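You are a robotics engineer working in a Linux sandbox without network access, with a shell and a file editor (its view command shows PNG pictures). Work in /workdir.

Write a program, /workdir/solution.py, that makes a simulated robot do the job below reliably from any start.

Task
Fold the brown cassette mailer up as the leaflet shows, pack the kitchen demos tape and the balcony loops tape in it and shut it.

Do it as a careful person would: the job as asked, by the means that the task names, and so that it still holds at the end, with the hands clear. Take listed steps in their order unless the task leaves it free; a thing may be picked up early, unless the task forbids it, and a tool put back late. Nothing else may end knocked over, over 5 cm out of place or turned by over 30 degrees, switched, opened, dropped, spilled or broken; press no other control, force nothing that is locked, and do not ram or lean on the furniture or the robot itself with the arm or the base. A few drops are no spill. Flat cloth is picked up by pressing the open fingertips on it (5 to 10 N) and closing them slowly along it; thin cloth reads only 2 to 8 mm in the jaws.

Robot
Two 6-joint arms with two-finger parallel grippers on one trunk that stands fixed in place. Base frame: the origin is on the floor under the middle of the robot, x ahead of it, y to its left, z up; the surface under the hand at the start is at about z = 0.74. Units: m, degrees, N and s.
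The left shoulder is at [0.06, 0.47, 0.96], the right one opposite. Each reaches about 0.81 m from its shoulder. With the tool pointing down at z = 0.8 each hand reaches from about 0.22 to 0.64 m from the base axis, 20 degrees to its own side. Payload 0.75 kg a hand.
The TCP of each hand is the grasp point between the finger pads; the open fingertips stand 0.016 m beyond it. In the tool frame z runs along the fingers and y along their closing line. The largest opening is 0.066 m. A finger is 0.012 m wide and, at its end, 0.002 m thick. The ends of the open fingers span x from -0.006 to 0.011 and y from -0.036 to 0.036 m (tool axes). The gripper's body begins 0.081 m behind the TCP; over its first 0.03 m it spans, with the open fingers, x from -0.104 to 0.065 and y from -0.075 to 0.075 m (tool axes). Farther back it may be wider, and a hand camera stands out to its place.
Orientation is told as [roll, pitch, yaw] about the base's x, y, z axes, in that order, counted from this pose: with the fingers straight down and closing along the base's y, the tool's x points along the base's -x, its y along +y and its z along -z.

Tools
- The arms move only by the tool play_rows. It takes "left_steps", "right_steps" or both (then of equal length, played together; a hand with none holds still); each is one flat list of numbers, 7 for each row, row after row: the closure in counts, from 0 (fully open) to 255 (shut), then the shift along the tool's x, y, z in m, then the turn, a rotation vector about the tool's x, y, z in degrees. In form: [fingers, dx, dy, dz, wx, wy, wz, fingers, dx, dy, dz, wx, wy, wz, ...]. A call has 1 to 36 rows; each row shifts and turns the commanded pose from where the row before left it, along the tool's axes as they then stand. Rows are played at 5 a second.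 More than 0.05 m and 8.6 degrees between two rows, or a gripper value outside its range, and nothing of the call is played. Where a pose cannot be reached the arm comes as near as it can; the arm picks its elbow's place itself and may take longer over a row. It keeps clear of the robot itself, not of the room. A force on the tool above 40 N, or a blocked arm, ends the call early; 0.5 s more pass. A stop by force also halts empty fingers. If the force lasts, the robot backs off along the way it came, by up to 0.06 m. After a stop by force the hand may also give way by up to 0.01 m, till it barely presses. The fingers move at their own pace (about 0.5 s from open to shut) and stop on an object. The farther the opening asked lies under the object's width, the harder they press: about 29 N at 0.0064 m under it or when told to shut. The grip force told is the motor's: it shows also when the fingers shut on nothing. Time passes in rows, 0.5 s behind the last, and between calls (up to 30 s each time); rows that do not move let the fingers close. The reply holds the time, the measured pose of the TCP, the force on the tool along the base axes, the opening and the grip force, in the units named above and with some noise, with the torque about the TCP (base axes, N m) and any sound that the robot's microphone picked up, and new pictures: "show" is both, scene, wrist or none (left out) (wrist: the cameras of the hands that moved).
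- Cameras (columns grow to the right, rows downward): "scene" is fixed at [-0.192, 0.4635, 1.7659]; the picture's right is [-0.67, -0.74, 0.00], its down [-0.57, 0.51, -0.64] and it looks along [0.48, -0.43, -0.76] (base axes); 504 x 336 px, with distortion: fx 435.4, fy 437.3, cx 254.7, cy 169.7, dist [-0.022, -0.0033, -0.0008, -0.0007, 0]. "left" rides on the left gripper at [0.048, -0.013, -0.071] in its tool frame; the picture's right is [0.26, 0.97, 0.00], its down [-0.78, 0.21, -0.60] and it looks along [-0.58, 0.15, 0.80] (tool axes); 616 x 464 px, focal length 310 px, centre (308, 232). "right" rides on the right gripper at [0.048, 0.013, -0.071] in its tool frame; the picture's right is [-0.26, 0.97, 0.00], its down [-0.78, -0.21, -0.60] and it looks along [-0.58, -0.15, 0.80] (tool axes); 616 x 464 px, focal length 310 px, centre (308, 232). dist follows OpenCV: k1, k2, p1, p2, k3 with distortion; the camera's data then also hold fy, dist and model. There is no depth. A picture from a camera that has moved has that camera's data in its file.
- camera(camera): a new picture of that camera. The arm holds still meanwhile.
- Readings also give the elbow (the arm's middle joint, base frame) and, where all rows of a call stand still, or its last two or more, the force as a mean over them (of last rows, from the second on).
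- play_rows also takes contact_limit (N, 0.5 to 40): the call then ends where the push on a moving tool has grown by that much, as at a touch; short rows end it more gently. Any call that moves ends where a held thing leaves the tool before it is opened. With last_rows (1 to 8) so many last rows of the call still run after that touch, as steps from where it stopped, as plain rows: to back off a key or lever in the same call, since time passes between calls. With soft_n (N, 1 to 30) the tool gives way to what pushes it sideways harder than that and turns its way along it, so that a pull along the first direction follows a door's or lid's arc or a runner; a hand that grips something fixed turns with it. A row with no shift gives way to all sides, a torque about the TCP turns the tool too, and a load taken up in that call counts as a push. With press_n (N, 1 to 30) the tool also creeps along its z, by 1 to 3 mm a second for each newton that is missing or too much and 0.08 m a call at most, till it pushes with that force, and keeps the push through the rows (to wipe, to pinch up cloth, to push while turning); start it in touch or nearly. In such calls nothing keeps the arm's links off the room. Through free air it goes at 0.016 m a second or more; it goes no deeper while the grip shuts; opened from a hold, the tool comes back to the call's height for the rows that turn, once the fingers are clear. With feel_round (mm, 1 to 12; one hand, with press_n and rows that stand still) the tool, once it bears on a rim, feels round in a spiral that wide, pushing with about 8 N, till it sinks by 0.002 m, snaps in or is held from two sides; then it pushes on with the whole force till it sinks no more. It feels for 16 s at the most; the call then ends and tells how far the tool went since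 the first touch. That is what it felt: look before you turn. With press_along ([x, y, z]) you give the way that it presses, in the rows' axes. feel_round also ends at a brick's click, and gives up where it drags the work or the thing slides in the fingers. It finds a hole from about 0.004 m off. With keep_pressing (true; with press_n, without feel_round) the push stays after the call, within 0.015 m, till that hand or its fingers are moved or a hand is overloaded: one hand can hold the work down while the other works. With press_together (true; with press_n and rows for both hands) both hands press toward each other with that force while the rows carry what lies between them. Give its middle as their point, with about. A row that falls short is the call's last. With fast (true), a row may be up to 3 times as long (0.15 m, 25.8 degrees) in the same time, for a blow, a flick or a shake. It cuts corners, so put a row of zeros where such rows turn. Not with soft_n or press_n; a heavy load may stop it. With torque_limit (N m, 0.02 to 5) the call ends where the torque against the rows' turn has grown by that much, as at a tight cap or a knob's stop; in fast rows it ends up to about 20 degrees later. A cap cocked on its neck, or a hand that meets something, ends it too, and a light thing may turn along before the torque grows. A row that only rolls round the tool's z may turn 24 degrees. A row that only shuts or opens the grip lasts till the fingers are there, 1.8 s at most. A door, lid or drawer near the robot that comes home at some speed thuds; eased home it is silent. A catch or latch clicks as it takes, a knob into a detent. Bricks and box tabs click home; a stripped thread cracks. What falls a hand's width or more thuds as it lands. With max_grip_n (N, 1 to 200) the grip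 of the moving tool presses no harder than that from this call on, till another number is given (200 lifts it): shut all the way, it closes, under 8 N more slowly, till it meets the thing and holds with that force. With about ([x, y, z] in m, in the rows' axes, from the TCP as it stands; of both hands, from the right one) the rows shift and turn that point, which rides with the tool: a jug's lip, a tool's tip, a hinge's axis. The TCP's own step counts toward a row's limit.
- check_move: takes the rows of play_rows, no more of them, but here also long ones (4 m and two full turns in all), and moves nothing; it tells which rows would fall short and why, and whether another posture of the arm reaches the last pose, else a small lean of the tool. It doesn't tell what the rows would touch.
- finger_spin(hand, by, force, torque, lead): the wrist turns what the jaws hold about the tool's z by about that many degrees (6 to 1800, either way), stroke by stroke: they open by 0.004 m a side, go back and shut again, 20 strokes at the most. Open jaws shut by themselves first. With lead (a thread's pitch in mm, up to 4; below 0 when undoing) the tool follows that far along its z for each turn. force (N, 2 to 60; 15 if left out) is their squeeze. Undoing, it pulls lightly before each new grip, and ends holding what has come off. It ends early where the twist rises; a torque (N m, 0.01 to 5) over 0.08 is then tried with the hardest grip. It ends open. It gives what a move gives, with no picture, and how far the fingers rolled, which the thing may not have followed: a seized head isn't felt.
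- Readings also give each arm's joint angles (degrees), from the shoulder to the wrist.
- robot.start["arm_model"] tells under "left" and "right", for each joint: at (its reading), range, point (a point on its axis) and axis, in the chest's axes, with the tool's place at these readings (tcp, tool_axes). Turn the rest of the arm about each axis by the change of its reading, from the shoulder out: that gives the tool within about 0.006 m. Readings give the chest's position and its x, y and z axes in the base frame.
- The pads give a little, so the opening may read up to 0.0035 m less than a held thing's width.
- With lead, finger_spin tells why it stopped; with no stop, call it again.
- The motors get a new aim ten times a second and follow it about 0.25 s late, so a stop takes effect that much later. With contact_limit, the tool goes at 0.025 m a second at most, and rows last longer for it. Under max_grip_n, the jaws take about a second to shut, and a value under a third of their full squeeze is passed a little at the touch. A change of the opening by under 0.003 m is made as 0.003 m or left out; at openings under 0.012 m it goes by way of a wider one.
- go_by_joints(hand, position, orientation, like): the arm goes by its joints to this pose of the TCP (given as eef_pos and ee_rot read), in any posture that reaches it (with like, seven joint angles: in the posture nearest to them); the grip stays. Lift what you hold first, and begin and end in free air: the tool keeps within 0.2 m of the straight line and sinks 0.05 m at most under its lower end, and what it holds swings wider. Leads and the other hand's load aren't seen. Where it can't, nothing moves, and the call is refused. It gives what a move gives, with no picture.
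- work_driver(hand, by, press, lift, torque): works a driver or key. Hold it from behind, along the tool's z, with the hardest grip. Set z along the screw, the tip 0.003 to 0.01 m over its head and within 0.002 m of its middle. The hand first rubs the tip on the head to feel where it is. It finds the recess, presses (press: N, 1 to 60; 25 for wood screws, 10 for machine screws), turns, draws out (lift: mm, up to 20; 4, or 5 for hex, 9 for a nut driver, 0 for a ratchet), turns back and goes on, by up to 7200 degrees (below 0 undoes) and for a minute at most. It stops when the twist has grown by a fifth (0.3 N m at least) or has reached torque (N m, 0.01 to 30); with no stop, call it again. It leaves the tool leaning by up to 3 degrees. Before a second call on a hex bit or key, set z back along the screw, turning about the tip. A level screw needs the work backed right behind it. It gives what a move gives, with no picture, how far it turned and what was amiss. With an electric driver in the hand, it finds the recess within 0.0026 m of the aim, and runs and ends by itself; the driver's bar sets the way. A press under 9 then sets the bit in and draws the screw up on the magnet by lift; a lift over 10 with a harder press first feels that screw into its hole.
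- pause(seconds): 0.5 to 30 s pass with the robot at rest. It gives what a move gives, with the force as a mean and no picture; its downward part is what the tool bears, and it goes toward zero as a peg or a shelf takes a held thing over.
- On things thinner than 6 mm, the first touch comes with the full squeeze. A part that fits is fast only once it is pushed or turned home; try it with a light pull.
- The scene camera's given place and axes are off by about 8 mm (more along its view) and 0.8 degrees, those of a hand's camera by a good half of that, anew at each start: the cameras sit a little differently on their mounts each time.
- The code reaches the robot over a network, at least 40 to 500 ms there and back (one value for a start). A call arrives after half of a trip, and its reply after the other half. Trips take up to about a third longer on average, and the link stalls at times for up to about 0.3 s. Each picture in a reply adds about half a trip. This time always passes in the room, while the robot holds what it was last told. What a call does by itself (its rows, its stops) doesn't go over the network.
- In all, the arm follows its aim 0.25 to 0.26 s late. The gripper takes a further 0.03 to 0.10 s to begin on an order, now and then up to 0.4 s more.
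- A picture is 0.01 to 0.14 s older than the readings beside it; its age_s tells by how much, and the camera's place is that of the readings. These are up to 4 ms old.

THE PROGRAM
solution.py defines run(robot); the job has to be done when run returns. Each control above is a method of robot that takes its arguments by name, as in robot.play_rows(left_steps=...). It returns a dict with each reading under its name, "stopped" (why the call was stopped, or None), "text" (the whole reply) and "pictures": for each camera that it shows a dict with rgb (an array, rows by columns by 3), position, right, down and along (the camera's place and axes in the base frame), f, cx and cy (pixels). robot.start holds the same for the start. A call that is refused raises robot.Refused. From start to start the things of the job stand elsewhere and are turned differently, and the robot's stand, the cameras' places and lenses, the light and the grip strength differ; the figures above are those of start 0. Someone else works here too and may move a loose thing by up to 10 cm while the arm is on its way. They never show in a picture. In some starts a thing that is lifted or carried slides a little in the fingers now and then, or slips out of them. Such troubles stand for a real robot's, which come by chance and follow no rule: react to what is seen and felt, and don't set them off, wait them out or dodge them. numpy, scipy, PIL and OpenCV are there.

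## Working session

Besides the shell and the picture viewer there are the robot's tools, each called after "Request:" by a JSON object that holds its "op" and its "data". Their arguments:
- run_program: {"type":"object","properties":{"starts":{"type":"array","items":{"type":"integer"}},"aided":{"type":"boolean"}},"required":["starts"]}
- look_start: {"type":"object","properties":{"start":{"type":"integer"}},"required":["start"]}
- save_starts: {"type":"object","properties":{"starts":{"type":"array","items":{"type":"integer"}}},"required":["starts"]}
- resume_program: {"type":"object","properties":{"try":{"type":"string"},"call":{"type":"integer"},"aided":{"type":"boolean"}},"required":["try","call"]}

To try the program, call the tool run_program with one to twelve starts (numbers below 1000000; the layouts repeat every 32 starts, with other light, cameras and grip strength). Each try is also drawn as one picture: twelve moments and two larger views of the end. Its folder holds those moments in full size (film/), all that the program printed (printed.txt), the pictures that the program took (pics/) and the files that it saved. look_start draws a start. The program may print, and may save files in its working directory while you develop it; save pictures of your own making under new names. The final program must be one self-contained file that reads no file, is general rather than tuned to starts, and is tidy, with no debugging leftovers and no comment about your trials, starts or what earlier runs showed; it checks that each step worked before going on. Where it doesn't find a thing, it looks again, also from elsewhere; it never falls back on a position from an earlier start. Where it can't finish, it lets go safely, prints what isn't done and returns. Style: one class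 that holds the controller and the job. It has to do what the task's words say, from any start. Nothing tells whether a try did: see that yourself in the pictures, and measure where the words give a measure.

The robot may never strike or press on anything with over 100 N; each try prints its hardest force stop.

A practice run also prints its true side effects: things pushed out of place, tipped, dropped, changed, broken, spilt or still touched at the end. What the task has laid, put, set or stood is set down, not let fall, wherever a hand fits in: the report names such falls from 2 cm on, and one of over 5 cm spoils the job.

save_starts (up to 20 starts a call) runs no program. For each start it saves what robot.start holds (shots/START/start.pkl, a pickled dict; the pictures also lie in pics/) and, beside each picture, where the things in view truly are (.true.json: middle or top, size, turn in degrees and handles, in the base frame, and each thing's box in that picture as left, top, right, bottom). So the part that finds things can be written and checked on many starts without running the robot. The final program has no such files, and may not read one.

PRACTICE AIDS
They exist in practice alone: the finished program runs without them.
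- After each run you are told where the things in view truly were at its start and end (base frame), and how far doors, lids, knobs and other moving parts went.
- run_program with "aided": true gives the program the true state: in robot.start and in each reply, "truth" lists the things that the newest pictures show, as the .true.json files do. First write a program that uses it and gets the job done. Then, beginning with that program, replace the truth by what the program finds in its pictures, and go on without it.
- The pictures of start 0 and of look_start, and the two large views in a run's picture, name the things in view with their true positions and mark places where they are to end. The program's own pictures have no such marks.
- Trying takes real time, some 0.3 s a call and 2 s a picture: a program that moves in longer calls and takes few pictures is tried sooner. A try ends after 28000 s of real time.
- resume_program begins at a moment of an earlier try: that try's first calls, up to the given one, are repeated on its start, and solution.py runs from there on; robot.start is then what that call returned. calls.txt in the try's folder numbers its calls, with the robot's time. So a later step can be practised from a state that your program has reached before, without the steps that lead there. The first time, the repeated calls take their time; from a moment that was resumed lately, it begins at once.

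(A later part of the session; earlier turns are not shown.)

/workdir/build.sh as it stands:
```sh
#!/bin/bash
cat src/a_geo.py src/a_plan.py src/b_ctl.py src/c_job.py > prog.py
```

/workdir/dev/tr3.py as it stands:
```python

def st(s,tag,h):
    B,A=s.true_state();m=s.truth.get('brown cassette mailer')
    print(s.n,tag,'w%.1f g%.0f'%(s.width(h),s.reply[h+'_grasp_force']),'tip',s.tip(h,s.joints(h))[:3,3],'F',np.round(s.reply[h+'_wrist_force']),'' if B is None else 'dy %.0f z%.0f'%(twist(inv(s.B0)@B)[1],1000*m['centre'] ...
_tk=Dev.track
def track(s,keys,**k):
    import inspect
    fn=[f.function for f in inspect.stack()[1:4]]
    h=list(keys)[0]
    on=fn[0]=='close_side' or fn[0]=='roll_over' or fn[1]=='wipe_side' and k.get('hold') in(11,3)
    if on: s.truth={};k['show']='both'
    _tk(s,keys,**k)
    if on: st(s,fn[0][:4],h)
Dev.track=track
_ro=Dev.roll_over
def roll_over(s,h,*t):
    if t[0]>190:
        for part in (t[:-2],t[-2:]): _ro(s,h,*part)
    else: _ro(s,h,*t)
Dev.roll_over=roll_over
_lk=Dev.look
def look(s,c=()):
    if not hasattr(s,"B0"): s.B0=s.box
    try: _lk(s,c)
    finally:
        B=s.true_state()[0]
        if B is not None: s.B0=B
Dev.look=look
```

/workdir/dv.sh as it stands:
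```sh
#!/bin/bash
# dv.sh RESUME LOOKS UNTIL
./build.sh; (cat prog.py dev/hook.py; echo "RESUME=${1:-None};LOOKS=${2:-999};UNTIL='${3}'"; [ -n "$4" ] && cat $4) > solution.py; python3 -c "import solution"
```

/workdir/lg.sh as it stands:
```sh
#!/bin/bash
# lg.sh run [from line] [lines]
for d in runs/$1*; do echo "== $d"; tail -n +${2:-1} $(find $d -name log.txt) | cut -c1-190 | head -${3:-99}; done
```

```bash
cd /workdir; ./lg.sh 095; ./dv.sh None 60 "" dev/tr3.py
```

```text
== runs/095_start62
  squared fr=87 ba=92 lbe=83 lfe=89
290 roll w63.0 g0 tip [ -4.4 -55.4  62.6] F [-3. -9.  3.] dy 7 z0 ro=83.6 rt=72.2 ri=14.2 ba=92.0 fr=86.5
291 roll w49.7 g0 tip [ -1.7 -56.1  34.3] F [ -2. -10.   2.] dy 10 z0 ro=88.9 rt=84.6 ri=35.6 ba=91.4 fr=86.5
292 roll w41.8 g0 tip [ -3.3 -64.8  19.6] F [-3. -9.  2.] dy 10 z0 ro=89.2 rt=97.9 ri=47.6 ba=91.4 fr=86.5
293 clos w27.9 g4 tip [ -6.2 -71.4   1.6] F [ 4. 11.  4.] dy 4 z0 ro=89.0 rt=96.9 ri=63.7 ba=91.4 fr=86.5
294 clos w8.7 g12 tip [ -5.  -80.7   2.4] F [-2. -6.  0.] dy 4 z1 ro=90.0 rt=69.8 ri=110.2 ba=91.5 fr=86.5
297 move w8.4 g23 tip [ -5.4 -79.4  33.4] F [ 1. -1. -3.] dy 4 z2 ro=90.0 rt=68.7 ri=111.3 fr=86.5
298 move w8.9 g17 tip [ -6.9 -81.2  14.3] F [ 4. 15. 22.] dy 3 z0 ro=89.9 rt=71.2 ri=109.0 ba=91.5 fr=86.5
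  held up 10.3303 move w8.5 g24 tip [ -6.2 -80.5  37.3] F [3. 6. 1.] dy 4 z1 ro=89.8 rt=74.5 ri=105.7 fr=86.4
  304 heard click, click
304 move w8.7 g19 tip [ -7.4 -88.   18.5] F [ 4. 16. 23.] dy -3 z1 ro=89.6 rt=81.9 ri=98.5 fr=87.3
  held up 14.5  close_side calls 18
322 t876 box 349,127,-5 e[-2.9  1.1  0.2] q0.85 c1 fr=89/88 ba=89/90 lfe=80/89 lbe=87/68 lo=0/7 ro=91/90 rt=90/92 ri=90/88
stopped by hook
```

Request:
{"op": "run_program", "data": {"starts": [69,70,71,73,74,75,76,77,78,79,80,82], "aided": true}}

```text
start 69: the program ran to its end; ended at 1398 s after 518 calls; force stops 0; side effects: kitchen demos tape was let fall 3 cm into its place; picture: runs/096_start69/film.png
truly, at the start (base frame, m): brown cassette mailer middle [0.268, 0.118, 0.742], turned -62.0 degrees; kitchen demos tape middle [0.394, -0.117, 0.785], turned -97.0 degrees; brown cassette mailer inside top [0.271, 0.12, 0.743], turned -62.0 degrees; balcony loops tape middle [0.384, -0.197, 0.784], turned -97.0 degrees; brown cassette mailer back wall middle [0.34, 0.157, 0.742], turned to -0.1 degrees (shut 90.0, open 0.0); tape stand middle [0.389, -0.157, 0.754], turned -97.0 degrees; brown cassette mailer left back ear middle [0.29, 0.247, 0.742], turned to -0.0 degrees (shut 90.0, open 0.0); brown cassette mailer lid middle [0.41, 0.194, 0.742], turned to 0.0 degrees (shut 90.0, open 0.0); brown cassette mailer left outer wall middle [0.214, 0.217, 0.742], turned to -0.0 degrees (shut 90.0, open 0.0); brown cassette mailer right inner wall middle [0.351, -0.038, 0.742], turned to -0.1 degrees (shut 90.0, open 0.0); brown cassette mailer left lid wing middle [0.366, 0.277, 0.742], turned to -0.0 degrees (shut 90.0, open 0.0); brown cassette mailer right back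 ear middle [0.387, 0.065, 0.742], turned to -0.0 degrees (shut 90.0, open 0.0); brown cassette mailer right wall top middle [0.336, -0.01, 0.742], turned to -0.1 degrees (shut 90.0, open 0.0); brown cassette mailer left wall top middle [0.199, 0.246, 0.742], turned to 0.0 degrees (shut 90.0, open 0.0); brown cassette mailer front wall middle [0.196, 0.08, 0.742], turned to 0.0 degrees (shut 90.0, open 0.0); brown cassette mailer right outer wall middle [0.321, 0.019, 0.742], turned to 0.1 degrees (shut 90.0, open 0.0)
truly, at the end (base frame, m): brown cassette mailer middle [0.356, 0.114, 0.741], turned -101.0 degrees; kitchen demos tape middle [0.373, -0.148, 0.775], turned -53.0 degrees; brown cassette mailer inside top [0.36, 0.113, 0.743], turned -101.0 degrees; balcony loops tape middle [0.383, -0.197, 0.784], turned -97.0 degrees; brown cassette mailer tuck flap middle [0.412, 0.103, 0.927], turned to -0.0 degrees (shut 90.0, open 0.0); brown cassette mailer right lid wing middle [0.393, 0.012, 0.851], turned to -1.0 degrees (shut 90.0, open 0.0); brown cassette mailer left lid wing middle [0.427, 0.195, 0.851], turned to -0.8 degrees (shut 90.0, open 0.0); brown cassette mailer lid middle [0.409, 0.104, 0.85], turned to -0.9 degrees (shut 90.0, open 0.0); brown cassette mailer right wall top middle [0.341, 0.035, 0.8], turned to 90.1 degrees (shut 90.0, open 0.0); brown cassette mailer left wall top middle [0.37, 0.193, 0.8], turned to 86.0 degrees (shut 90.0, open 0.0); brown cassette mailer right outer wall middle [0.34, 0.032, 0.771], turned to 89.5 degrees (shut 90.0, open 0.0); brown cassette mailer left front ear middle [0.341, 0.198, 0.769], turned to 89.4 degrees (shut 90.0, open 0.0); brown cassette mailer left outer wall middle [0.371, 0.196, 0.771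], turned to 89.5 degrees (shut 90.0, open 0.0); brown cassette mailer right inner wall middle [0.341, 0.039, 0.771], turned to 89.2 degrees (shut 90.0, open 0.0); brown cassette mailer left inner wall middle [0.37, 0.189, 0.772], turned to 93.3 degrees (shut 90.0, open 0.0); brown cassette mailer right front ear middle [0.311, 0.041, 0.769], turned to 89.4 degrees (shut 90.0, open 0.0)
truly, parts that move: brown cassette mailer back wall turns from 90 (shut) to 0 (open) degrees: -0.1 at the start, -0.1 to 132.9 on the way, 89.2 at the end; brown cassette mailer left back ear turns from 90 (shut) to 0 (open) degrees: -0 at the start, -22.1 to 147.4 on the way, 89.4 at the end; brown cassette mailer lid turns from 90 (shut) to 0 (open) degrees: 0 at the start, -1 to 0.7 on the way, -0.9 at the end; brown cassette mailer left outer wall turns from 90 (shut) to 0 (open) degrees: -0 at the start, -0 to 90.4 on the way, 89.5 at the end; brown cassette mailer right inner wall turns from 90 (shut) to 0 (open) degrees: -0.1 at the start, -0.1 to 111.5 on the way, 89.2 at the end; brown cassette mailer left lid wing turns from 90 (shut) to 0 (open) degrees: -0 at the start, -0.8 to 1.6 on the way, -0.8 at the end; brown cassette mailer right back ear turns from 90 (shut) to 0 (open) degrees: -0 at the start, -0.6 to 135.2 on the way, 89.4 at the end; brown cassette mailer right wall top turns from 90 (shut) to 0 (open) degrees: -0.1 at the start, -0.1 to 92.4 on the way, 90.1 at the end
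4 setbacks; stopped by hook

start 70: the program ran to its end; ended at 1260 s after 479 calls; force stops 0; side effects: kitchen demos tape was let fall 4 cm into its place; picture: runs/096_start70/film.png
truly, at the start (base frame, m): brown cassette mailer middle [0.353, 0.012, 0.741], turned -100.0 degrees; kitchen demos tape middle [0.482, -0.216, 0.784], turned -97.0 degrees; brown cassette mailer inside top [0.357, 0.011, 0.743], turned -100.0 degrees; balcony loops tape middle [0.472, -0.295, 0.784], turned -97.0 degrees; brown cassette mailer right inner wall middle [0.324, -0.162, 0.741], turned to 0.0 degrees (shut 90.0, open 0.0); brown cassette mailer right wall top middle [0.329, -0.131, 0.741], turned to 0.0 degrees (shut 90.0, open 0.0); tape stand middle [0.477, -0.255, 0.753], turned -97.0 degrees; brown cassette mailer right outer wall middle [0.334, -0.099, 0.741], turned to -0.0 degrees (shut 90.0, open 0.0); brown cassette mailer right back ear middle [0.415, -0.103, 0.741], turned to 0.0 degrees (shut 90.0, open 0.0); brown cassette mailer right front ear middle [0.257, -0.076, 0.741], turned to -0.0 degrees (shut 90.0, open 0.0); brown cassette mailer right lid wing middle [0.497, -0.107, 0.741], turned to 0.0 degrees (shut 90.0, open 0.0); brown cassette mailer left outer wall middle [0.372, 0.123, 0.741], turned to -0.0 degrees (shut 90.0, open 0.0); brown cassette mailer left front ear middle [0.292, 0.127, 0.741], turned to -0.0 degrees (shut 90.0, open 0.0); brown cassette mailer left wall top middle [0.378, 0.155, 0.741], turned to 0.0 degrees (shut 90.0, open 0.0); brown cassette mailer front wall middle [0.273, 0.026, 0.741], turned to -0.0 degrees (shut 90.0, open 0.0); brown cassette mailer left back ear middle [0.45, 0.1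, 0.741], turned to 0.0 degrees (shut 90.0, open 0.0)
truly, at the end (base frame, m): brown cassette mailer middle [0.362, 0.117, 0.741], turned -101.0 degrees; kitchen demos tape middle [0.485, -0.152, 0.753], turned 83.0 degrees; brown cassette mailer inside top [0.366, 0.117, 0.743], turned -101.0 degrees; balcony loops tape middle [0.472, -0.296, 0.784], turned -97.0 degrees; brown cassette mailer tuck flap middle [0.419, 0.107, 0.927], turned to -0.0 degrees (shut 90.0, open 0.0); brown cassette mailer right lid wing middle [0.4, 0.016, 0.851], turned to -1.2 degrees (shut 90.0, open 0.0); brown cassette mailer left lid wing middle [0.434, 0.199, 0.851], turned to -1.2 degrees (shut 90.0, open 0.0); brown cassette mailer lid middle [0.416, 0.107, 0.85], turned to -1.1 degrees (shut 90.0, open 0.0); brown cassette mailer right wall top middle [0.348, 0.039, 0.8], turned to 89.7 degrees (shut 90.0, open 0.0); brown cassette mailer left wall top middle [0.377, 0.196, 0.799], turned to 90.9 degrees (shut 90.0, open 0.0); brown cassette mailer left front ear middle [0.348, 0.202, 0.769], turned to 89.4 degrees (shut 90.0, open 0.0); brown cassette mailer right outer wall middle [0.347, 0.035, 0.771], turned to 89.5 degrees (shut 90.0, open 0.0); brown cassette mailer left outer wall middle [0.378, 0.2, 0.771], turned to 89.5 degrees (shut 90.0, open 0.0); brown cassette mailer right inner wall middle [0.348, 0.042, 0.771], turned to 89.6 degrees (shut 90.0, open 0.0); brown cassette mailer left inner wall middle [0.376, 0.193, 0.771], turned to 88.4 degrees (shut 90.0, open 0.0); brown cassette mailer right front ear middle [0.318, 0.044, 0.769], turned to 89.4 degrees (shut 90.0, open 0.0)
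truly, parts that move: brown cassette mailer right inner wall turns from 90 (shut) to 0 (open) degrees: 0 at the start, -0.1 to 113.9 on the way, 89.6 at the end; brown cassette mailer right wall top turns from 90 (shut) to 0 (open) degrees: 0 at the start, -0.1 to 91.8 on the way, 89.7 at the end; brown cassette mailer right outer wall turns from 90 (shut) to 0 (open) degrees: -0 at the start, -0 to 90.5 on the way, 89.5 at the end; brown cassette mailer right back ear turns from 90 (shut) to 0 (open) degrees: 0 at the start, -1.2 to 135.3 on the way, 89.4 at the end; brown cassette mailer right front ear turns from 90 (shut) to 0 (open) degrees: -0 at the start, -23.2 to 142.5 on the way, 89.4 at the end; brown cassette mailer right lid wing turns from 90 (shut) to 0 (open) degrees: 0 at the start, -2.9 to 0.2 on the way, -1.2 at the end; brown cassette mailer left outer wall turns from 90 (shut) to 0 (open) degrees: -0 at the start, -0 to 90.4 on the way, 89.5 at the end; brown cassette mailer left front ear turns from 90 (shut) to 0 (open) degrees: -0 at the start, -28 to 151.6 on the way, 89.4 at the end
4 setbacks; stopped by hook

start 71: the program ran to its end; ended at 509 s after 232 calls; force stops 0; side effects: none; picture: runs/096_start71/film.png
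truly, at the start (base frame, m): brown cassette mailer middle [0.391, 0.049, 0.741], turned -68.0 degrees; kitchen demos tape middle [0.401, -0.226, 0.784], turned -93.0 degrees; brown cassette mailer inside top [0.395, 0.05, 0.743], turned -68.0 degrees; balcony loops tape middle [0.397, -0.306, 0.784], turned -93.0 degrees; brown cassette mailer left outer wall middle [0.35, 0.153, 0.741], turned to -0.0 degrees (shut 90.0, open 0.0); brown cassette mailer left front ear middle [0.279, 0.115, 0.741], turned to -0.0 degrees (shut 90.0, open 0.0); tape stand middle [0.399, -0.266, 0.753], turned -93.0 degrees; brown cassette mailer left wall top middle [0.338, 0.183, 0.741], turned to 0.0 degrees (shut 90.0, open 0.0); brown cassette mailer front wall middle [0.316, 0.019, 0.741], turned to 0.0 degrees (shut 90.0, open 0.0); brown cassette mailer left inner wall middle [0.326, 0.213, 0.741], turned to 0.0 degrees (shut 90.0, open 0.0); brown cassette mailer left back ear middle [0.428, 0.174, 0.741], turned to 0.0 degrees (shut 90.0, open 0.0); brown cassette mailer back wall middle [0.467, 0.079, 0.741], turned to -0.0 degrees (shut 90.0, open 0.0); brown cassette mailer right front ear middle [0.354, -0.076, 0.741], turned to -0.0 degrees (shut 90.0, open 0.0); brown cassette mailer right outer wall middle [0.432, -0.056, 0.741], turned to -0.0 degrees (shut 90.0, open 0.0); brown cassette mailer left lid wing middle [0.507, 0.195, 0.741], turned to 0.0 degrees (shut 90.0, open 0.0); brown cassette mailer lid middle [0.541, 0.108, 0.741], turned to -0.0 degrees (shut 90.0, open 0.0)
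truly, at the end (base frame, m): brown cassette mailer middle [0.317, 0.182, 0.741], turned -114.0 degrees; kitchen demos tape middle [0.401, -0.226, 0.784], turned -93.0 degrees; brown cassette mailer inside top [0.321, 0.181, 0.743], turned -114.0 degrees; balcony loops tape middle [0.397, -0.306, 0.784], turned -93.0 degrees; brown cassette mailer right lid wing middle [0.359, 0.062, 0.845], turned to 0.2 degrees (shut 90.0, open 0.0); brown cassette mailer tuck flap middle [0.419, 0.137, 0.917], turned to -0.0 degrees (shut 90.0, open 0.0); brown cassette mailer left lid wing middle [0.435, 0.232, 0.845], turned to 0.4 degrees (shut 90.0, open 0.0); brown cassette mailer lid middle [0.397, 0.147, 0.845], turned to 0.1 degrees (shut 90.0, open 0.0); brown cassette mailer left front ear middle [0.307, 0.299, 0.769], turned to -4.0 degrees (shut 90.0, open 0.0); brown cassette mailer right back ear middle [0.331, 0.063, 0.768], turned to 0.2 degrees (shut 90.0, open 0.0); brown cassette mailer front wall middle [0.266, 0.205, 0.77], turned to 83.8 degrees (shut 90.0, open 0.0); brown cassette mailer left back ear middle [0.416, 0.251, 0.767], turned to -2.0 degrees (shut 90.0, open 0.0); brown cassette mailer left outer wall middle [0.363, 0.285, 0.742], turned to 0.6 degrees (shut 90.0, open 0.0); brown cassette mailer left wall top middle [0.376, 0.315, 0.742], turned to 1.0 degrees (shut 90.0, open 0.0); brown cassette mailer left inner wall middle [0.389, 0.344, 0.744], turned to 1.0 degrees (shut 90.0, open 0.0); brown cassette mailer right inner wall middle [0.245, 0.021, 0.742], turned to 0.2 degrees (shut 90.0, open 0.0)
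truly, parts that move: brown cassette mailer left outer wall turns from 90 (shut) to 0 (open) degrees: -0 at the start, -0 to 2.7 on the way, 0.6 at the end; brown cassette mailer left front ear turns from 90 (shut) to 0 (open) degrees: -0 at the start, -26.2 to 62.7 on the way, -4 at the end; brown cassette mailer left wall top turns from 90 (shut) to 0 (open) degrees: 0 at the start, -0.1 to 6.7 on the way, 1 at the end; brown cassette mailer front wall turns from 90 (shut) to 0 (open) degrees: 0 at the start, 0 to 144.4 on the way, 83.8 at the end; brown cassette mailer left inner wall turns from 90 (shut) to 0 (open) degrees: 0 at the start, 0 to 1 on the way, 1 at the end; brown cassette mailer left back ear turns from 90 (shut) to 0 (open) degrees: 0 at the start, -21.7 to 61.3 on the way, -2 at the end; brown cassette mailer back wall turns from 90 (shut) to 0 (open) degrees: -0 at the start, -0.1 to 132.9 on the way, 71.2 at the end; brown cassette mailer right front ear turns from 90 (shut) to 0 (open) degrees: -0 at the start, -22.3 to 0.9 on the way, -10 at the end
4 setbacks; stopped by hook

start 73: the program ran to its end; ended at 1637 s after 555 calls; force stops 0; side effects: none; picture: runs/096_start73/film.png
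truly, at the start (base frame, m): brown cassette mailer middle [0.395, 0.118, 0.741], turned -79.0 degrees; kitchen demos tape middle [0.442, -0.173, 0.784], turned -82.0 degrees; brown cassette mailer inside top [0.399, 0.119, 0.743], turned -79.0 degrees; balcony loops tape middle [0.453, -0.252, 0.784], turned -82.0 degrees; brown cassette mailer front wall middle [0.316, 0.102, 0.741], turned to 0.0 degrees (shut 90.0, open 0.0); brown cassette mailer right front ear middle [0.337, 0.001, 0.741], turned to -0.0 degrees (shut 90.0, open 0.0); brown cassette mailer right outer wall middle [0.418, 0.008, 0.741], turned to -0.0 degrees (shut 90.0, open 0.0); brown cassette mailer left front ear middle [0.296, 0.203, 0.741], turned to -0.0 degrees (shut 90.0, open 0.0); brown cassette mailer left outer wall middle [0.373, 0.228, 0.741], turned to -0.0 degrees (shut 90.0, open 0.0); brown cassette mailer back wall middle [0.475, 0.134, 0.741], turned to -0.0 degrees (shut 90.0, open 0.0); brown cassette mailer right wall top middle [0.424, -0.024, 0.741], turned to 0.0 degrees (shut 90.0, open 0.0); brown cassette mailer right back ear middle [0.494, 0.033, 0.741], turned to 0.0 degrees (shut 90.0, open 0.0); brown cassette mailer left wall top middle [0.366, 0.26, 0.741], turned to 0.0 degrees (shut 90.0, open 0.0); brown cassette mailer right inner wall middle [0.43, -0.055, 0.741], turned to 0.0 degrees (shut 90.0, open 0.0); brown cassette mailer left back ear middle [0.453, 0.235, 0.741], turned to 0.0 degrees (shut 90.0, open 0.0); brown cassette mailer left inner wall middle [0.36, 0.291, 0.741], turned to 0.0 degrees (shut 90.0, open 0.0)
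truly, at the end (base frame, m): brown cassette mailer right wall top middle [0.342, 0.035, 0.799], turned to 91.7 degrees (shut 90.0, open 0.0); brown cassette mailer left wall top middle [0.373, 0.193, 0.8], turned to 90.4 degrees (shut 90.0, open 0.0); brown cassette mailer right lid wing middle [0.345, 0.046, 0.776], turned to 97.8 degrees (shut 90.0, open 0.0); brown cassette mailer right outer wall middle [0.342, 0.032, 0.771], turned to 89.5 degrees (shut 90.0, open 0.0); brown cassette mailer left lid wing middle [0.372, 0.184, 0.776], turned to 92.4 degrees (shut 90.0, open 0.0); brown cassette mailer right inner wall middle [0.343, 0.039, 0.771], turned to 87.6 degrees (shut 90.0, open 0.0); brown cassette mailer left outer wall middle [0.373, 0.196, 0.771], turned to 89.5 degrees (shut 90.0, open 0.0); brown cassette mailer left inner wall middle [0.372, 0.189, 0.771], turned to 88.9 degrees (shut 90.0, open 0.0); brown cassette mailer lid middle [0.358, 0.114, 0.797], turned to 91.5 degrees (shut 90.0, open 0.0); brown cassette mailer front wall middle [0.306, 0.124, 0.77], turned to 89.3 degrees (shut 90.0, open 0.0); brown cassette mailer tuck flap middle [0.309, 0.124, 0.769], turned to 88.1 degrees (shut 90.0, open 0.0); brown cassette mailer back wall middle [0.409, 0.104, 0.771], turned to 91.1 degrees (shut 90.0, open 0.0); tape stand middle [0.448, -0.213, 0.753], turned -82.0 degrees
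truly, parts that move: brown cassette mailer front wall turns from 90 (shut) to 0 (open) degrees: 0 at the start, 0 to 142.9 on the way, 89.3 at the end; brown cassette mailer right front ear turns from 90 (shut) to 0 (open) degrees: -0 at the start, -13.8 to 147.9 on the way, 89.4 at the end; brown cassette mailer right outer wall turns from 90 (shut) to 0 (open) degrees: -0 at the start, -0 to 90.5 on the way, 89.5 at the end; brown cassette mailer left front ear turns from 90 (shut) to 0 (open) degrees: -0 at the start, -27.1 to 145.6 on the way, 89.4 at the end; brown cassette mailer left outer wall turns from 90 (shut) to 0 (open) degrees: -0 at the start, -0 to 90.4 on the way, 89.5 at the end; brown cassette mailer back wall turns from 90 (shut) to 0 (open) degrees: -0 at the start, -0.2 to 131.8 on the way, 91.1 at the end; brown cassette mailer right wall top turns from 90 (shut) to 0 (open) degrees: 0 at the start, 0 to 94.5 on the way, 91.7 at the end; brown cassette mailer right back ear turns from 90 (shut) to 0 (open) degrees: 0 at the start, -0.3 to 133.6 on the way, 89.5 at the end
2 setbacks; Done: both tapes are packed and the mailer is shut.

start 74: the program ran to its end; ended at 1645 s after 559 calls; force stops 0; side effects: none; picture: runs/096_start74/film.png
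truly, at the start (base frame, m): brown cassette mailer middle [0.319, 0.04, 0.741], turned -63.0 degrees; kitchen demos tape middle [0.377, -0.227, 0.784], turned -94.0 degrees; brown cassette mailer inside top [0.323, 0.042, 0.743], turned -63.0 degrees; balcony loops tape middle [0.372, -0.307, 0.784], turned -94.0 degrees; brown cassette mailer back wall middle [0.392, 0.077, 0.741], turned to -0.0 degrees (shut 90.0, open 0.0); brown cassette mailer left back ear middle [0.343, 0.168, 0.741], turned to 0.0 degrees (shut 90.0, open 0.0); brown cassette mailer left outer wall middle [0.267, 0.14, 0.741], turned to -0.0 degrees (shut 90.0, open 0.0); brown cassette mailer lid middle [0.462, 0.114, 0.741], turned to -0.0 degrees (shut 90.0, open 0.0); brown cassette mailer front wall middle [0.247, 0.003, 0.741], turned to 0.0 degrees (shut 90.0, open 0.0); brown cassette mailer right back ear middle [0.437, -0.015, 0.741], turned to 0.0 degrees (shut 90.0, open 0.0); brown cassette mailer right outer wall middle [0.371, -0.06, 0.741], turned to -0.0 degrees (shut 90.0, open 0.0); brown cassette mailer left wall top middle [0.253, 0.169, 0.741], turned to 0.0 degrees (shut 90.0, open 0.0); brown cassette mailer left lid wing middle [0.42, 0.197, 0.741], turned to 0.0 degrees (shut 90.0, open 0.0); brown cassette mailer left front ear middle [0.201, 0.095, 0.741], turned to -0.0 degrees (shut 90.0, open 0.0); brown cassette mailer right lid wing middle [0.506, 0.031, 0.741], turned to 0.0 degrees (shut 90.0, open 0.0); brown cassette mailer right wall top middle [0.385, -0.089, 0.741], turned to 0.0 degrees (shut 90.0, open 0.0)
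truly, at the end (base frame, m): brown cassette mailer right wall top middle [0.346, 0.037, 0.8], turned to 82.4 degrees (shut 90.0, open 0.0); brown cassette mailer left wall top middle [0.38, 0.194, 0.799], turned to 92.0 degrees (shut 90.0, open 0.0); brown cassette mailer left lid wing middle [0.379, 0.185, 0.776], turned to 93.0 degrees (shut 90.0, open 0.0); brown cassette mailer right lid wing middle [0.349, 0.047, 0.776], turned to 95.1 degrees (shut 90.0, open 0.0); brown cassette mailer right outer wall middle [0.345, 0.034, 0.771], turned to 89.6 degrees (shut 90.0, open 0.0); brown cassette mailer left outer wall middle [0.381, 0.197, 0.771], turned to 89.5 degrees (shut 90.0, open 0.0); brown cassette mailer right inner wall middle [0.346, 0.041, 0.772], turned to 96.8 degrees (shut 90.0, open 0.0); brown cassette mailer left inner wall middle [0.379, 0.19, 0.771], turned to 87.3 degrees (shut 90.0, open 0.0); brown cassette mailer lid middle [0.363, 0.115, 0.797], turned to 91.4 degrees (shut 90.0, open 0.0); brown cassette mailer front wall middle [0.311, 0.127, 0.77], turned to 89.3 degrees (shut 90.0, open 0.0); brown cassette mailer tuck flap middle [0.314, 0.126, 0.77], turned to 88.2 degrees (shut 90.0, open 0.0); brown cassette mailer back wall middle [0.414, 0.104, 0.771], turned to 91.1 degrees (shut 90.0, open 0.0); tape stand middle [0.373, -0.273, 0.753], turned -93.0 degrees; mailer leaflet middle [0.714, 0.069, 0.873], turned -91.0 degrees
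truly, parts that move: brown cassette mailer back wall turns from 90 (shut) to 0 (open) degrees: -0 at the start, -0.2 to 132.5 on the way, 91.1 at the end; brown cassette mailer left back ear turns from 90 (shut) to 0 (open) degrees: 0 at the start, -21.5 to 146.1 on the way, 89.4 at the end; brown cassette mailer left outer wall turns from 90 (shut) to 0 (open) degrees: -0 at the start, -0 to 90.4 on the way, 89.5 at the end; brown cassette mailer lid turns from 90 (shut) to 0 (open) degrees: -0 at the start, -4.1 to 91.5 on the way, 91.4 at the end; brown cassette mailer front wall turns from 90 (shut) to 0 (open) degrees: 0 at the start, 0 to 143.1 on the way, 89.3 at the end; brown cassette mailer right back ear turns from 90 (shut) to 0 (open) degrees: 0 at the start, -0.1 to 134.8 on the way, 89.4 at the end; brown cassette mailer right outer wall turns from 90 (shut) to 0 (open) degrees: -0 at the start, -0 to 90.5 on the way, 89.6 at the end; brown cassette mailer left wall top turns from 90 (shut) to 0 (open) degrees: 0 at the start, -0.1 to 98.5 on the way, 92 at the end
1 setbacks; Done: both tapes are packed and the mailer is shut.

start 75: the program ran to its end; ended at 1523 s after 601 calls; force stops 0; side effects: none; picture: runs/096_start75/film.png
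truly, at the start (base frame, m): brown cassette mailer middle [0.369, 0.19, 0.741], turned -56.0 degrees; kitchen demos tape middle [0.341, -0.12, 0.784], turned -80.0 degrees; brown cassette mailer inside top [0.372, 0.192, 0.743], turned -56.0 degrees; balcony loops tape middle [0.355, -0.198, 0.784], turned -80.0 degrees; tape stand middle [0.348, -0.159, 0.753], turned -80.0 degrees; brown cassette mailer back wall middle [0.436, 0.236, 0.741], turned to -0.0 degrees (shut 90.0, open 0.0); brown cassette mailer front wall middle [0.302, 0.144, 0.741], turned to 0.0 degrees (shut 90.0, open 0.0); brown cassette mailer left outer wall middle [0.306, 0.283, 0.741], turned to -0.0 degrees (shut 90.0, open 0.0); brown cassette mailer right outer wall middle [0.432, 0.097, 0.741], turned to -0.0 degrees (shut 90.0, open 0.0); brown cassette mailer left back ear middle [0.377, 0.32, 0.741], turned to 0.0 degrees (shut 90.0, open 0.0); brown cassette mailer left front ear middle [0.245, 0.23, 0.741], turned to -0.0 degrees (shut 90.0, open 0.0); brown cassette mailer right back ear middle [0.493, 0.15, 0.741], turned to 0.0 degrees (shut 90.0, open 0.0); brown cassette mailer right front ear middle [0.36, 0.06, 0.741], turned to -0.0 degrees (shut 90.0, open 0.0); brown cassette mailer left wall top middle [0.288, 0.31, 0.741], turned to 0.0 degrees (shut 90.0, open 0.0); brown cassette mailer right wall top middle [0.45, 0.07, 0.741], turned to 0.0 degrees (shut 90.0, open 0.0); brown cassette mailer lid middle [0.502, 0.281, 0.741], turned to -0.0 degrees (shut 90.0, open 0.0)
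truly, at the end (base frame, m): brown cassette mailer middle [0.333, 0.122, 0.741], turned -104.0 degrees; kitchen demos tape middle [0.341, -0.12, 0.784], turned -80.0 degrees; brown cassette mailer inside top [0.337, 0.121, 0.743], turned -104.0 degrees; balcony loops tape middle [0.355, -0.198, 0.784], turned -80.0 degrees; brown cassette mailer tuck flap middle [0.448, 0.093, 0.914], turned to -0.0 degrees (shut 90.0, open 0.0); brown cassette mailer right lid wing middle [0.399, 0.009, 0.844], turned to -0.3 degrees (shut 90.0, open 0.0); brown cassette mailer right inner wall middle [0.311, 0.033, 0.803], turned to 70.6 degrees (shut 90.0, open 0.0); brown cassette mailer left lid wing middle [0.444, 0.19, 0.844], turned to -0.8 degrees (shut 90.0, open 0.0); brown cassette mailer lid middle [0.422, 0.1, 0.843], turned to -0.3 degrees (shut 90.0, open 0.0); brown cassette mailer right wall top middle [0.304, 0.006, 0.791], turned to 39.2 degrees (shut 90.0, open 0.0); brown cassette mailer right back ear middle [0.353, 0.031, 0.775], turned to 80.8 degrees (shut 90.0, open 0.0); brown cassette mailer left front ear middle [0.32, 0.208, 0.772], turned to 87.9 degrees (shut 90.0, open 0.0); brown cassette mailer right outer wall middle [0.309, 0.024, 0.764], turned to 51.8 degrees (shut 90.0, open 0.0); brown cassette mailer right front ear middle [0.28, 0.05, 0.772], turned to 84.2 degrees (shut 90.0, open 0.0); brown cassette mailer left back ear middle [0.396, 0.198, 0.775], turned to 67.3 degrees (shut 90.0, open 0.0); brown cassette mailer left inner wall middle [0.376, 0.293, 0.751], turned to -0.2 degrees (shut 90.0, open 0.0)
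truly, parts that move: brown cassette mailer back wall turns from 90 (shut) to 0 (open) degrees: -0 at the start, -0.1 to 132 on the way, 69.4 at the end; brown cassette mailer front wall turns from 90 (shut) to 0 (open) degrees: 0 at the start, 0 to 143.7 on the way, 81.1 at the end; brown cassette mailer left outer wall turns from 90 (shut) to 0 (open) degrees: -0 at the start, -0 to 24 on the way, 6.3 at the end; brown cassette mailer right outer wall turns from 90 (shut) to 0 (open) degrees: -0 at the start, -0 to 90.5 on the way, 51.8 at the end; brown cassette mailer left back ear turns from 90 (shut) to 0 (open) degrees: 0 at the start, -21.7 to 133.5 on the way, 67.3 at the end; brown cassette mailer left front ear turns from 90 (shut) to 0 (open) degrees: -0 at the start, -29.3 to 152.7 on the way, 87.9 at the end; brown cassette mailer right back ear turns from 90 (shut) to 0 (open) degrees: 0 at the start, -0.4 to 135.8 on the way, 80.8 at the end; brown cassette mailer right front ear turns from 90 (shut) to 0 (open) degrees: -0 at the start, -14.5 to 141.2 on the way, 84.2 at the end
4 setbacks; stopped by hook

start 76: the program ran to its end; ended at 1576 s after 562 calls; force stops 0; side effects: none; picture: runs/096_start76/film.png
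truly, at the start (base frame, m): brown cassette mailer middle [0.298, 0.127, 0.741], turned -71.0 degrees; kitchen demos tape middle [0.387, -0.116, 0.784], turned -94.0 degrees; brown cassette mailer inside top [0.302, 0.128, 0.743], turned -71.0 degrees; balcony loops tape middle [0.381, -0.196, 0.784], turned -94.0 degrees; brown cassette mailer back wall middle [0.375, 0.153, 0.741], turned to -0.0 degrees (shut 90.0, open 0.0); brown cassette mailer left back ear middle [0.34, 0.25, 0.741], turned to 0.0 degrees (shut 90.0, open 0.0); tape stand middle [0.384, -0.156, 0.753], turned -94.0 degrees; brown cassette mailer lid middle [0.451, 0.179, 0.741], turned to -0.0 degrees (shut 90.0, open 0.0); brown cassette mailer left lid wing middle [0.421, 0.267, 0.741], turned to 0.0 degrees (shut 90.0, open 0.0); brown cassette mailer left outer wall middle [0.261, 0.233, 0.741], turned to -0.0 degrees (shut 90.0, open 0.0); brown cassette mailer right inner wall middle [0.355, -0.04, 0.741], turned to 0.0 degrees (shut 90.0, open 0.0); brown cassette mailer left wall top middle [0.251, 0.264, 0.741], turned to 0.0 degrees (shut 90.0, open 0.0); brown cassette mailer right wall top middle [0.345, -0.01, 0.741], turned to 0.0 degrees (shut 90.0, open 0.0); brown cassette mailer right back ear middle [0.407, 0.055, 0.741], turned to 0.0 degrees (shut 90.0, open 0.0); brown cassette mailer tuck flap middle [0.523, 0.204, 0.741], turned to -0.0 degrees (shut 90.0, open 0.0); brown cassette mailer right lid wing middle [0.481, 0.091, 0.741], turned to 0.0 degrees (shut 90.0, open 0.0)
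truly, at the end (base frame, m): brown cassette mailer right wall top middle [0.344, 0.033, 0.8], turned to 90.1 degrees (shut 90.0, open 0.0); brown cassette mailer left wall top middle [0.374, 0.191, 0.8], turned to 90.4 degrees (shut 90.0, open 0.0); brown cassette mailer left lid wing middle [0.373, 0.182, 0.776], turned to 91.8 degrees (shut 90.0, open 0.0); brown cassette mailer right lid wing middle [0.347, 0.044, 0.776], turned to 96.9 degrees (shut 90.0, open 0.0); brown cassette mailer right outer wall middle [0.343, 0.03, 0.771], turned to 89.5 degrees (shut 90.0, open 0.0); brown cassette mailer left outer wall middle [0.375, 0.194, 0.771], turned to 89.5 degrees (shut 90.0, open 0.0); brown cassette mailer right inner wall middle [0.345, 0.037, 0.771], turned to 89.2 degrees (shut 90.0, open 0.0); brown cassette mailer left inner wall middle [0.373, 0.187, 0.771], turned to 88.9 degrees (shut 90.0, open 0.0); brown cassette mailer lid middle [0.359, 0.112, 0.797], turned to 91.5 degrees (shut 90.0, open 0.0); brown cassette mailer front wall middle [0.307, 0.122, 0.77], turned to 89.3 degrees (shut 90.0, open 0.0); brown cassette mailer tuck flap middle [0.31, 0.122, 0.769], turned to 88.1 degrees (shut 90.0, open 0.0); brown cassette mailer back wall middle [0.41, 0.102, 0.771], turned to 91.1 degrees (shut 90.0, open 0.0); tape stand middle [0.384, -0.158, 0.753], turned -94.0 degrees; mailer leaflet middle [0.727, 0.158, 0.873], turned -91.0 degrees; blue synth plug middle [0.52, -0.306, 0.747], turned -90.0 degrees; blue synth plug middle [0.52, -0.331, 0.747], turned -90.0 degrees
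truly, parts that move: brown cassette mailer back wall turns from 90 (shut) to 0 (open) degrees: -0 at the start, -0.2 to 132.9 on the way, 91.1 at the end; brown cassette mailer left back ear turns from 90 (shut) to 0 (open) degrees: 0 at the start, -21.7 to 144.5 on the way, 89.4 at the end; brown cassette mailer lid turns from 90 (shut) to 0 (open) degrees: -0 at the start, -3.7 to 91.5 on the way, 91.5 at the end; brown cassette mailer left lid wing turns from 90 (shut) to 0 (open) degrees: 0 at the start, -1.7 to 157.5 on the way, 91.8 at the end; brown cassette mailer left outer wall turns from 90 (shut) to 0 (open) degrees: -0 at the start, -0 to 90.4 on the way, 89.5 at the end; brown cassette mailer right inner wall turns from 90 (shut) to 0 (open) degrees: 0 at the start, -0.4 to 109.3 on the way, 89.2 at the end; brown cassette mailer left wall top turns from 90 (shut) to 0 (open) degrees: 0 at the start, -0.1 to 99.5 on the way, 90.4 at the end; brown cassette mailer right wall top turns from 90 (shut) to 0 (open) degrees: 0 at the start, -0.5 to 92.2 on the way, 90.1 at the end
2 setbacks; Done: both tapes are packed and the mailer is shut.

start 77: the program ran to its end; ended at 1552 s after 562 calls; force stops 0; side effects: none; picture: runs/096_start77/film.png
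truly, at the start (base frame, m): brown cassette mailer middle [0.303, 0.15, 0.741], turned -94.0 degrees; kitchen demos tape middle [0.406, -0.125, 0.784], turned -75.0 degrees; brown cassette mailer inside top [0.307, 0.15, 0.743], turned -94.0 degrees; balcony loops tape middle [0.426, -0.202, 0.784], turned -75.0 degrees; brown cassette mailer left back ear middle [0.39, 0.248, 0.741], turned to 0.0 degrees (shut 90.0, open 0.0); tape stand middle [0.416, -0.164, 0.753], turned -75.0 degrees; brown cassette mailer left outer wall middle [0.31, 0.262, 0.741], turned to -0.0 degrees (shut 90.0, open 0.0); brown cassette mailer back wall middle [0.385, 0.145, 0.741], turned to -0.0 degrees (shut 90.0, open 0.0); brown cassette mailer left wall top middle [0.312, 0.295, 0.741], turned to 0.0 degrees (shut 90.0, open 0.0); brown cassette mailer right inner wall middle [0.292, -0.026, 0.741], turned to 0.0 degrees (shut 90.0, open 0.0); brown cassette mailer left inner wall middle [0.314, 0.326, 0.741], turned to 0.0 degrees (shut 90.0, open 0.0); brown cassette mailer left lid wing middle [0.471, 0.233, 0.741], turned to 0.0 degrees (shut 90.0, open 0.0); brown cassette mailer left front ear middle [0.23, 0.258, 0.741], turned to -0.0 degrees (shut 90.0, open 0.0); brown cassette mailer right wall top middle [0.294, 0.005, 0.741], turned to 0.0 degrees (shut 90.0, open 0.0); brown cassette mailer lid middle [0.464, 0.14, 0.741], turned to -0.0 degrees (shut 90.0, open 0.0); brown cassette mailer front wall middle [0.222, 0.155, 0.741], turned to -0.0 degrees (shut 90.0, open 0.0)
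truly, at the end (base frame, m): brown cassette mailer right wall top middle [0.344, 0.031, 0.8], turned to 81.1 degrees (shut 90.0, open 0.0); brown cassette mailer left wall top middle [0.372, 0.189, 0.8], turned to 88.5 degrees (shut 90.0, open 0.0); brown cassette mailer right lid wing middle [0.347, 0.041, 0.776], turned to 95.4 degrees (shut 90.0, open 0.0); brown cassette mailer right outer wall middle [0.344, 0.028, 0.771], turned to 89.6 degrees (shut 90.0, open 0.0); brown cassette mailer right inner wall middle [0.345, 0.035, 0.772], turned to 98.1 degrees (shut 90.0, open 0.0); brown cassette mailer left lid wing middle [0.371, 0.18, 0.776], turned to 93.1 degrees (shut 90.0, open 0.0); brown cassette mailer left outer wall middle [0.373, 0.193, 0.771], turned to 89.5 degrees (shut 90.0, open 0.0); brown cassette mailer left inner wall middle [0.371, 0.186, 0.771], turned to 90.8 degrees (shut 90.0, open 0.0); brown cassette mailer lid middle [0.359, 0.11, 0.797], turned to 91.5 degrees (shut 90.0, open 0.0); brown cassette mailer front wall middle [0.306, 0.119, 0.77], turned to 89.3 degrees (shut 90.0, open 0.0); brown cassette mailer tuck flap middle [0.309, 0.119, 0.769], turned to 88.1 degrees (shut 90.0, open 0.0); brown cassette mailer back wall middle [0.409, 0.101, 0.771], turned to 91.1 degrees (shut 90.0, open 0.0); tape stand middle [0.416, -0.164, 0.753], turned -75.0 degrees
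truly, parts that move: brown cassette mailer left back ear turns from 90 (shut) to 0 (open) degrees: 0 at the start, -19.2 to 138.8 on the way, 89.4 at the end; brown cassette mailer left outer wall turns from 90 (shut) to 0 (open) degrees: -0 at the start, -0 to 90.4 on the way, 89.5 at the end; brown cassette mailer back wall turns from 90 (shut) to 0 (open) degrees: -0 at the start, -0.1 to 132.7 on the way, 91.1 at the end; brown cassette mailer left wall top turns from 90 (shut) to 0 (open) degrees: 0 at the start, 0 to 99.6 on the way, 88.5 at the end; brown cassette mailer right inner wall turns from 90 (shut) to 0 (open) degrees: 0 at the start, 0 to 111.7 on the way, 98.1 at the end; brown cassette mailer left inner wall turns from 90 (shut) to 0 (open) degrees: 0 at the start, 0 to 108.6 on the way, 90.8 at the end; brown cassette mailer left lid wing turns from 90 (shut) to 0 (open) degrees: 0 at the start, -1.7 to 161.1 on the way, 93.1 at the end; brown cassette mailer left front ear turns from 90 (shut) to 0 (open) degrees: -0 at the start, -27.6 to 143.1 on the way, 89.4 at the end
0 setbacks; Done: both tapes are packed and the mailer is shut.

start 78: the program ran to its end; ended at 1589 s after 501 calls; force stops 0; side effects: none; picture: runs/096_start78/film.png
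truly, at the start (base frame, m): brown cassette mailer middle [0.309, 0.098, 0.742], turned -114.0 degrees; kitchen demos tape middle [0.387, -0.113, 0.785], turned -97.0 degrees; brown cassette mailer inside top [0.313, 0.096, 0.743], turned -114.0 degrees; balcony loops tape middle [0.377, -0.193, 0.784], turned -97.0 degrees; tape stand middle [0.382, -0.153, 0.754], turned -97.0 degrees; brown cassette mailer right lid wing middle [0.418, -0.054, 0.742], turned to -0.1 degrees (shut 90.0, open 0.0); brown cassette mailer right back ear middle [0.34, -0.029, 0.742], turned to -0.0 degrees (shut 90.0, open 0.0); brown cassette mailer right inner wall middle [0.236, -0.063, 0.742], turned to 0.0 degrees (shut 90.0, open 0.0); brown cassette mailer right wall top middle [0.25, -0.034, 0.742], turned to 0.0 degrees (shut 90.0, open 0.0); brown cassette mailer right outer wall middle [0.263, -0.005, 0.742], turned to 0.0 degrees (shut 90.0, open 0.0); brown cassette mailer front wall middle [0.235, 0.131, 0.742], turned to 0.0 degrees (shut 90.0, open 0.0); blue synth plug middle [0.57, -0.306, 0.747], turned -90.0 degrees; brown cassette mailer right front ear middle [0.194, 0.037, 0.742], turned to -0.0 degrees (shut 90.0, open 0.0); blue synth plug middle [0.57, -0.331, 0.747], turned -90.0 degrees; brown cassette mailer back wall middle [0.383, 0.064, 0.742], turned to 0.0 degrees (shut 90.0, open 0.0); brown cassette mailer lid middle [0.456, 0.031, 0.742], turned to -0.1 degrees (shut 90.0, open 0.0)
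truly, at the end (base frame, m): brown cassette mailer middle [0.35, 0.115, 0.741], turned -98.0 degrees; kitchen demos tape middle [0.365, 0.113, 0.751], turned -14.0 degrees; brown cassette mailer inside top [0.354, 0.115, 0.743], turned -98.0 degrees; balcony loops tape middle [0.365, 0.112, 0.768], turned -15.0 degrees; brown cassette mailer tuck flap middle [0.373, 0.112, 0.907], turned to 72.8 degrees (shut 90.0, open 0.0); brown cassette mailer right lid wing middle [0.385, 0.017, 0.851], turned to 5.2 degrees (shut 90.0, open 0.0); brown cassette mailer left lid wing middle [0.399, 0.199, 0.85], turned to 35.1 degrees (shut 90.0, open 0.0); brown cassette mailer right wall top middle [0.34, 0.036, 0.8], turned to 90.0 degrees (shut 90.0, open 0.0); brown cassette mailer lid middle [0.399, 0.109, 0.85], turned to 1.5 degrees (shut 90.0, open 0.0); brown cassette mailer left wall top middle [0.361, 0.195, 0.8], turned to 90.0 degrees (shut 90.0, open 0.0); brown cassette mailer right outer wall middle [0.34, 0.033, 0.771], turned to 89.5 degrees (shut 90.0, open 0.0); brown cassette mailer right inner wall middle [0.34, 0.04, 0.771], turned to 89.3 degrees (shut 90.0, open 0.0); brown cassette mailer left outer wall middle [0.361, 0.198, 0.771], turned to 89.5 degrees (shut 90.0, open 0.0); brown cassette mailer left inner wall middle [0.361, 0.191, 0.771], turned to 89.3 degrees (shut 90.0, open 0.0); brown cassette mailer right front ear middle [0.311, 0.04, 0.769], turned to 89.5 degrees (shut 90.0, open 0.0); brown cassette mailer left front ear middle [0.332, 0.199, 0.769], turned to 89.5 degrees (shut 90.0, open 0.0)
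truly, parts that move: brown cassette mailer right lid wing turns from 90 (shut) to 0 (open) degrees: -0.1 at the start, -0.1 to 6.3 on the way, 5.2 at the end; brown cassette mailer right back ear turns from 90 (shut) to 0 (open) degrees: -0 at the start, -0.7 to 136.5 on the way, 89.4 at the end; brown cassette mailer right inner wall turns from 90 (shut) to 0 (open) degrees: 0 at the start, 0 to 109.8 on the way, 89.3 at the end; brown cassette mailer right wall top turns from 90 (shut) to 0 (open) degrees: 0 at the start, 0 to 91.9 on the way, 90 at the end; brown cassette mailer right outer wall turns from 90 (shut) to 0 (open) degrees: 0 at the start, 0 to 90.5 on the way, 89.5 at the end; brown cassette mailer front wall turns from 90 (shut) to 0 (open) degrees: 0 at the start, 0 to 142.8 on the way, 90.9 at the end; brown cassette mailer right front ear turns from 90 (shut) to 0 (open) degrees: -0 at the start, -13.6 to 145.9 on the way, 89.5 at the end; brown cassette mailer back wall turns from 90 (shut) to 0 (open) degrees: 0 at the start, -0.1 to 133.2 on the way, 91 at the end
4 setbacks; stopped by hook

start 79: the program ran to its end; ended at 1482 s after 537 calls; force stops 0; side effects: none; picture: runs/096_start79/film.png
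truly, at the start (base frame, m): brown cassette mailer middle [0.301, 0.057, 0.741], turned -89.0 degrees; kitchen demos tape middle [0.389, -0.227, 0.784], turned -93.0 degrees; brown cassette mailer inside top [0.305, 0.057, 0.743], turned -89.0 degrees; balcony loops tape middle [0.384, -0.307, 0.784], turned -93.0 degrees; brown cassette mailer back wall middle [0.383, 0.058, 0.741], turned to -0.0 degrees (shut 90.0, open 0.0); brown cassette mailer left back ear middle [0.38, 0.161, 0.741], turned to 0.0 degrees (shut 90.0, open 0.0); brown cassette mailer left outer wall middle [0.3, 0.169, 0.741], turned to -0.0 degrees (shut 90.0, open 0.0); brown cassette mailer lid middle [0.463, 0.058, 0.741], turned to -0.0 degrees (shut 90.0, open 0.0); brown cassette mailer right back ear middle [0.382, -0.045, 0.741], turned to 0.0 degrees (shut 90.0, open 0.0); brown cassette mailer front wall middle [0.22, 0.056, 0.741], turned to -0.0 degrees (shut 90.0, open 0.0); brown cassette mailer right outer wall middle [0.302, -0.056, 0.741], turned to -0.0 degrees (shut 90.0, open 0.0); brown cassette mailer left wall top middle [0.3, 0.202, 0.741], turned to 0.0 degrees (shut 90.0, open 0.0); brown cassette mailer left lid wing middle [0.462, 0.152, 0.741], turned to 0.0 degrees (shut 90.0, open 0.0); brown cassette mailer left front ear middle [0.22, 0.159, 0.741], turned to -0.0 degrees (shut 90.0, open 0.0); brown cassette mailer right lid wing middle [0.464, -0.035, 0.741], turned to 0.0 degrees (shut 90.0, open 0.0); tape stand middle [0.386, -0.267, 0.753], turned -93.0 degrees
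truly, at the end (base frame, m): brown cassette mailer left wall top middle [0.376, 0.198, 0.8], turned to 84.3 degrees (shut 90.0, open 0.0); brown cassette mailer right wall top middle [0.348, 0.04, 0.8], turned to 90.2 degrees (shut 90.0, open 0.0); brown cassette mailer left lid wing middle [0.376, 0.188, 0.776], turned to 95.2 degrees (shut 90.0, open 0.0); brown cassette mailer left outer wall middle [0.377, 0.201, 0.771], turned to 89.5 degrees (shut 90.0, open 0.0); brown cassette mailer left inner wall middle [0.376, 0.194, 0.772], turned to 95.0 degrees (shut 90.0, open 0.0); brown cassette mailer right lid wing middle [0.351, 0.05, 0.776], turned to 96.4 degrees (shut 90.0, open 0.0); brown cassette mailer right outer wall middle [0.348, 0.037, 0.771], turned to 89.5 degrees (shut 90.0, open 0.0); brown cassette mailer lid middle [0.363, 0.119, 0.797], turned to 91.5 degrees (shut 90.0, open 0.0); brown cassette mailer right inner wall middle [0.349, 0.044, 0.771], turned to 89.1 degrees (shut 90.0, open 0.0); brown cassette mailer front wall middle [0.31, 0.128, 0.77], turned to 89.3 degrees (shut 90.0, open 0.0); brown cassette mailer tuck flap middle [0.313, 0.128, 0.769], turned to 88.1 degrees (shut 90.0, open 0.0); brown cassette mailer back wall middle [0.414, 0.11, 0.771], turned to 91.1 degrees (shut 90.0, open 0.0); tape stand middle [0.386, -0.269, 0.753], turned -93.0 degrees
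truly, parts that move: brown cassette mailer back wall turns from 90 (shut) to 0 (open) degrees: -0 at the start, -0.1 to 132.1 on the way, 91.1 at the end; brown cassette mailer left back ear turns from 90 (shut) to 0 (open) degrees: 0 at the start, -22.2 to 141.8 on the way, 89.5 at the end; brown cassette mailer left outer wall turns from 90 (shut) to 0 (open) degrees: -0 at the start, -0 to 90.4 on the way, 89.5 at the end; brown cassette mailer lid turns from 90 (shut) to 0 (open) degrees: -0 at the start, -3.7 to 91.5 on the way, 91.5 at the end; brown cassette mailer right back ear turns from 90 (shut) to 0 (open) degrees: 0 at the start, -0.5 to 131.8 on the way, 89.5 at the end; brown cassette mailer front wall turns from 90 (shut) to 0 (open) degrees: -0 at the start, -0 to 144.7 on the way, 89.3 at the end; brown cassette mailer right outer wall turns from 90 (shut) to 0 (open) degrees: -0 at the start, -0.1 to 90.5 on the way, 89.5 at the end; brown cassette mailer left wall top turns from 90 (shut) to 0 (open) degrees: 0 at the start, -0.1 to 99.6 on the way, 84.3 at the end
0 setbacks; Done: both tapes are packed and the mailer is shut.

start 80: the program ran to its end; ended at 510 s after 228 calls; force stops 0; side effects: none; picture: runs/096_start80/film.png
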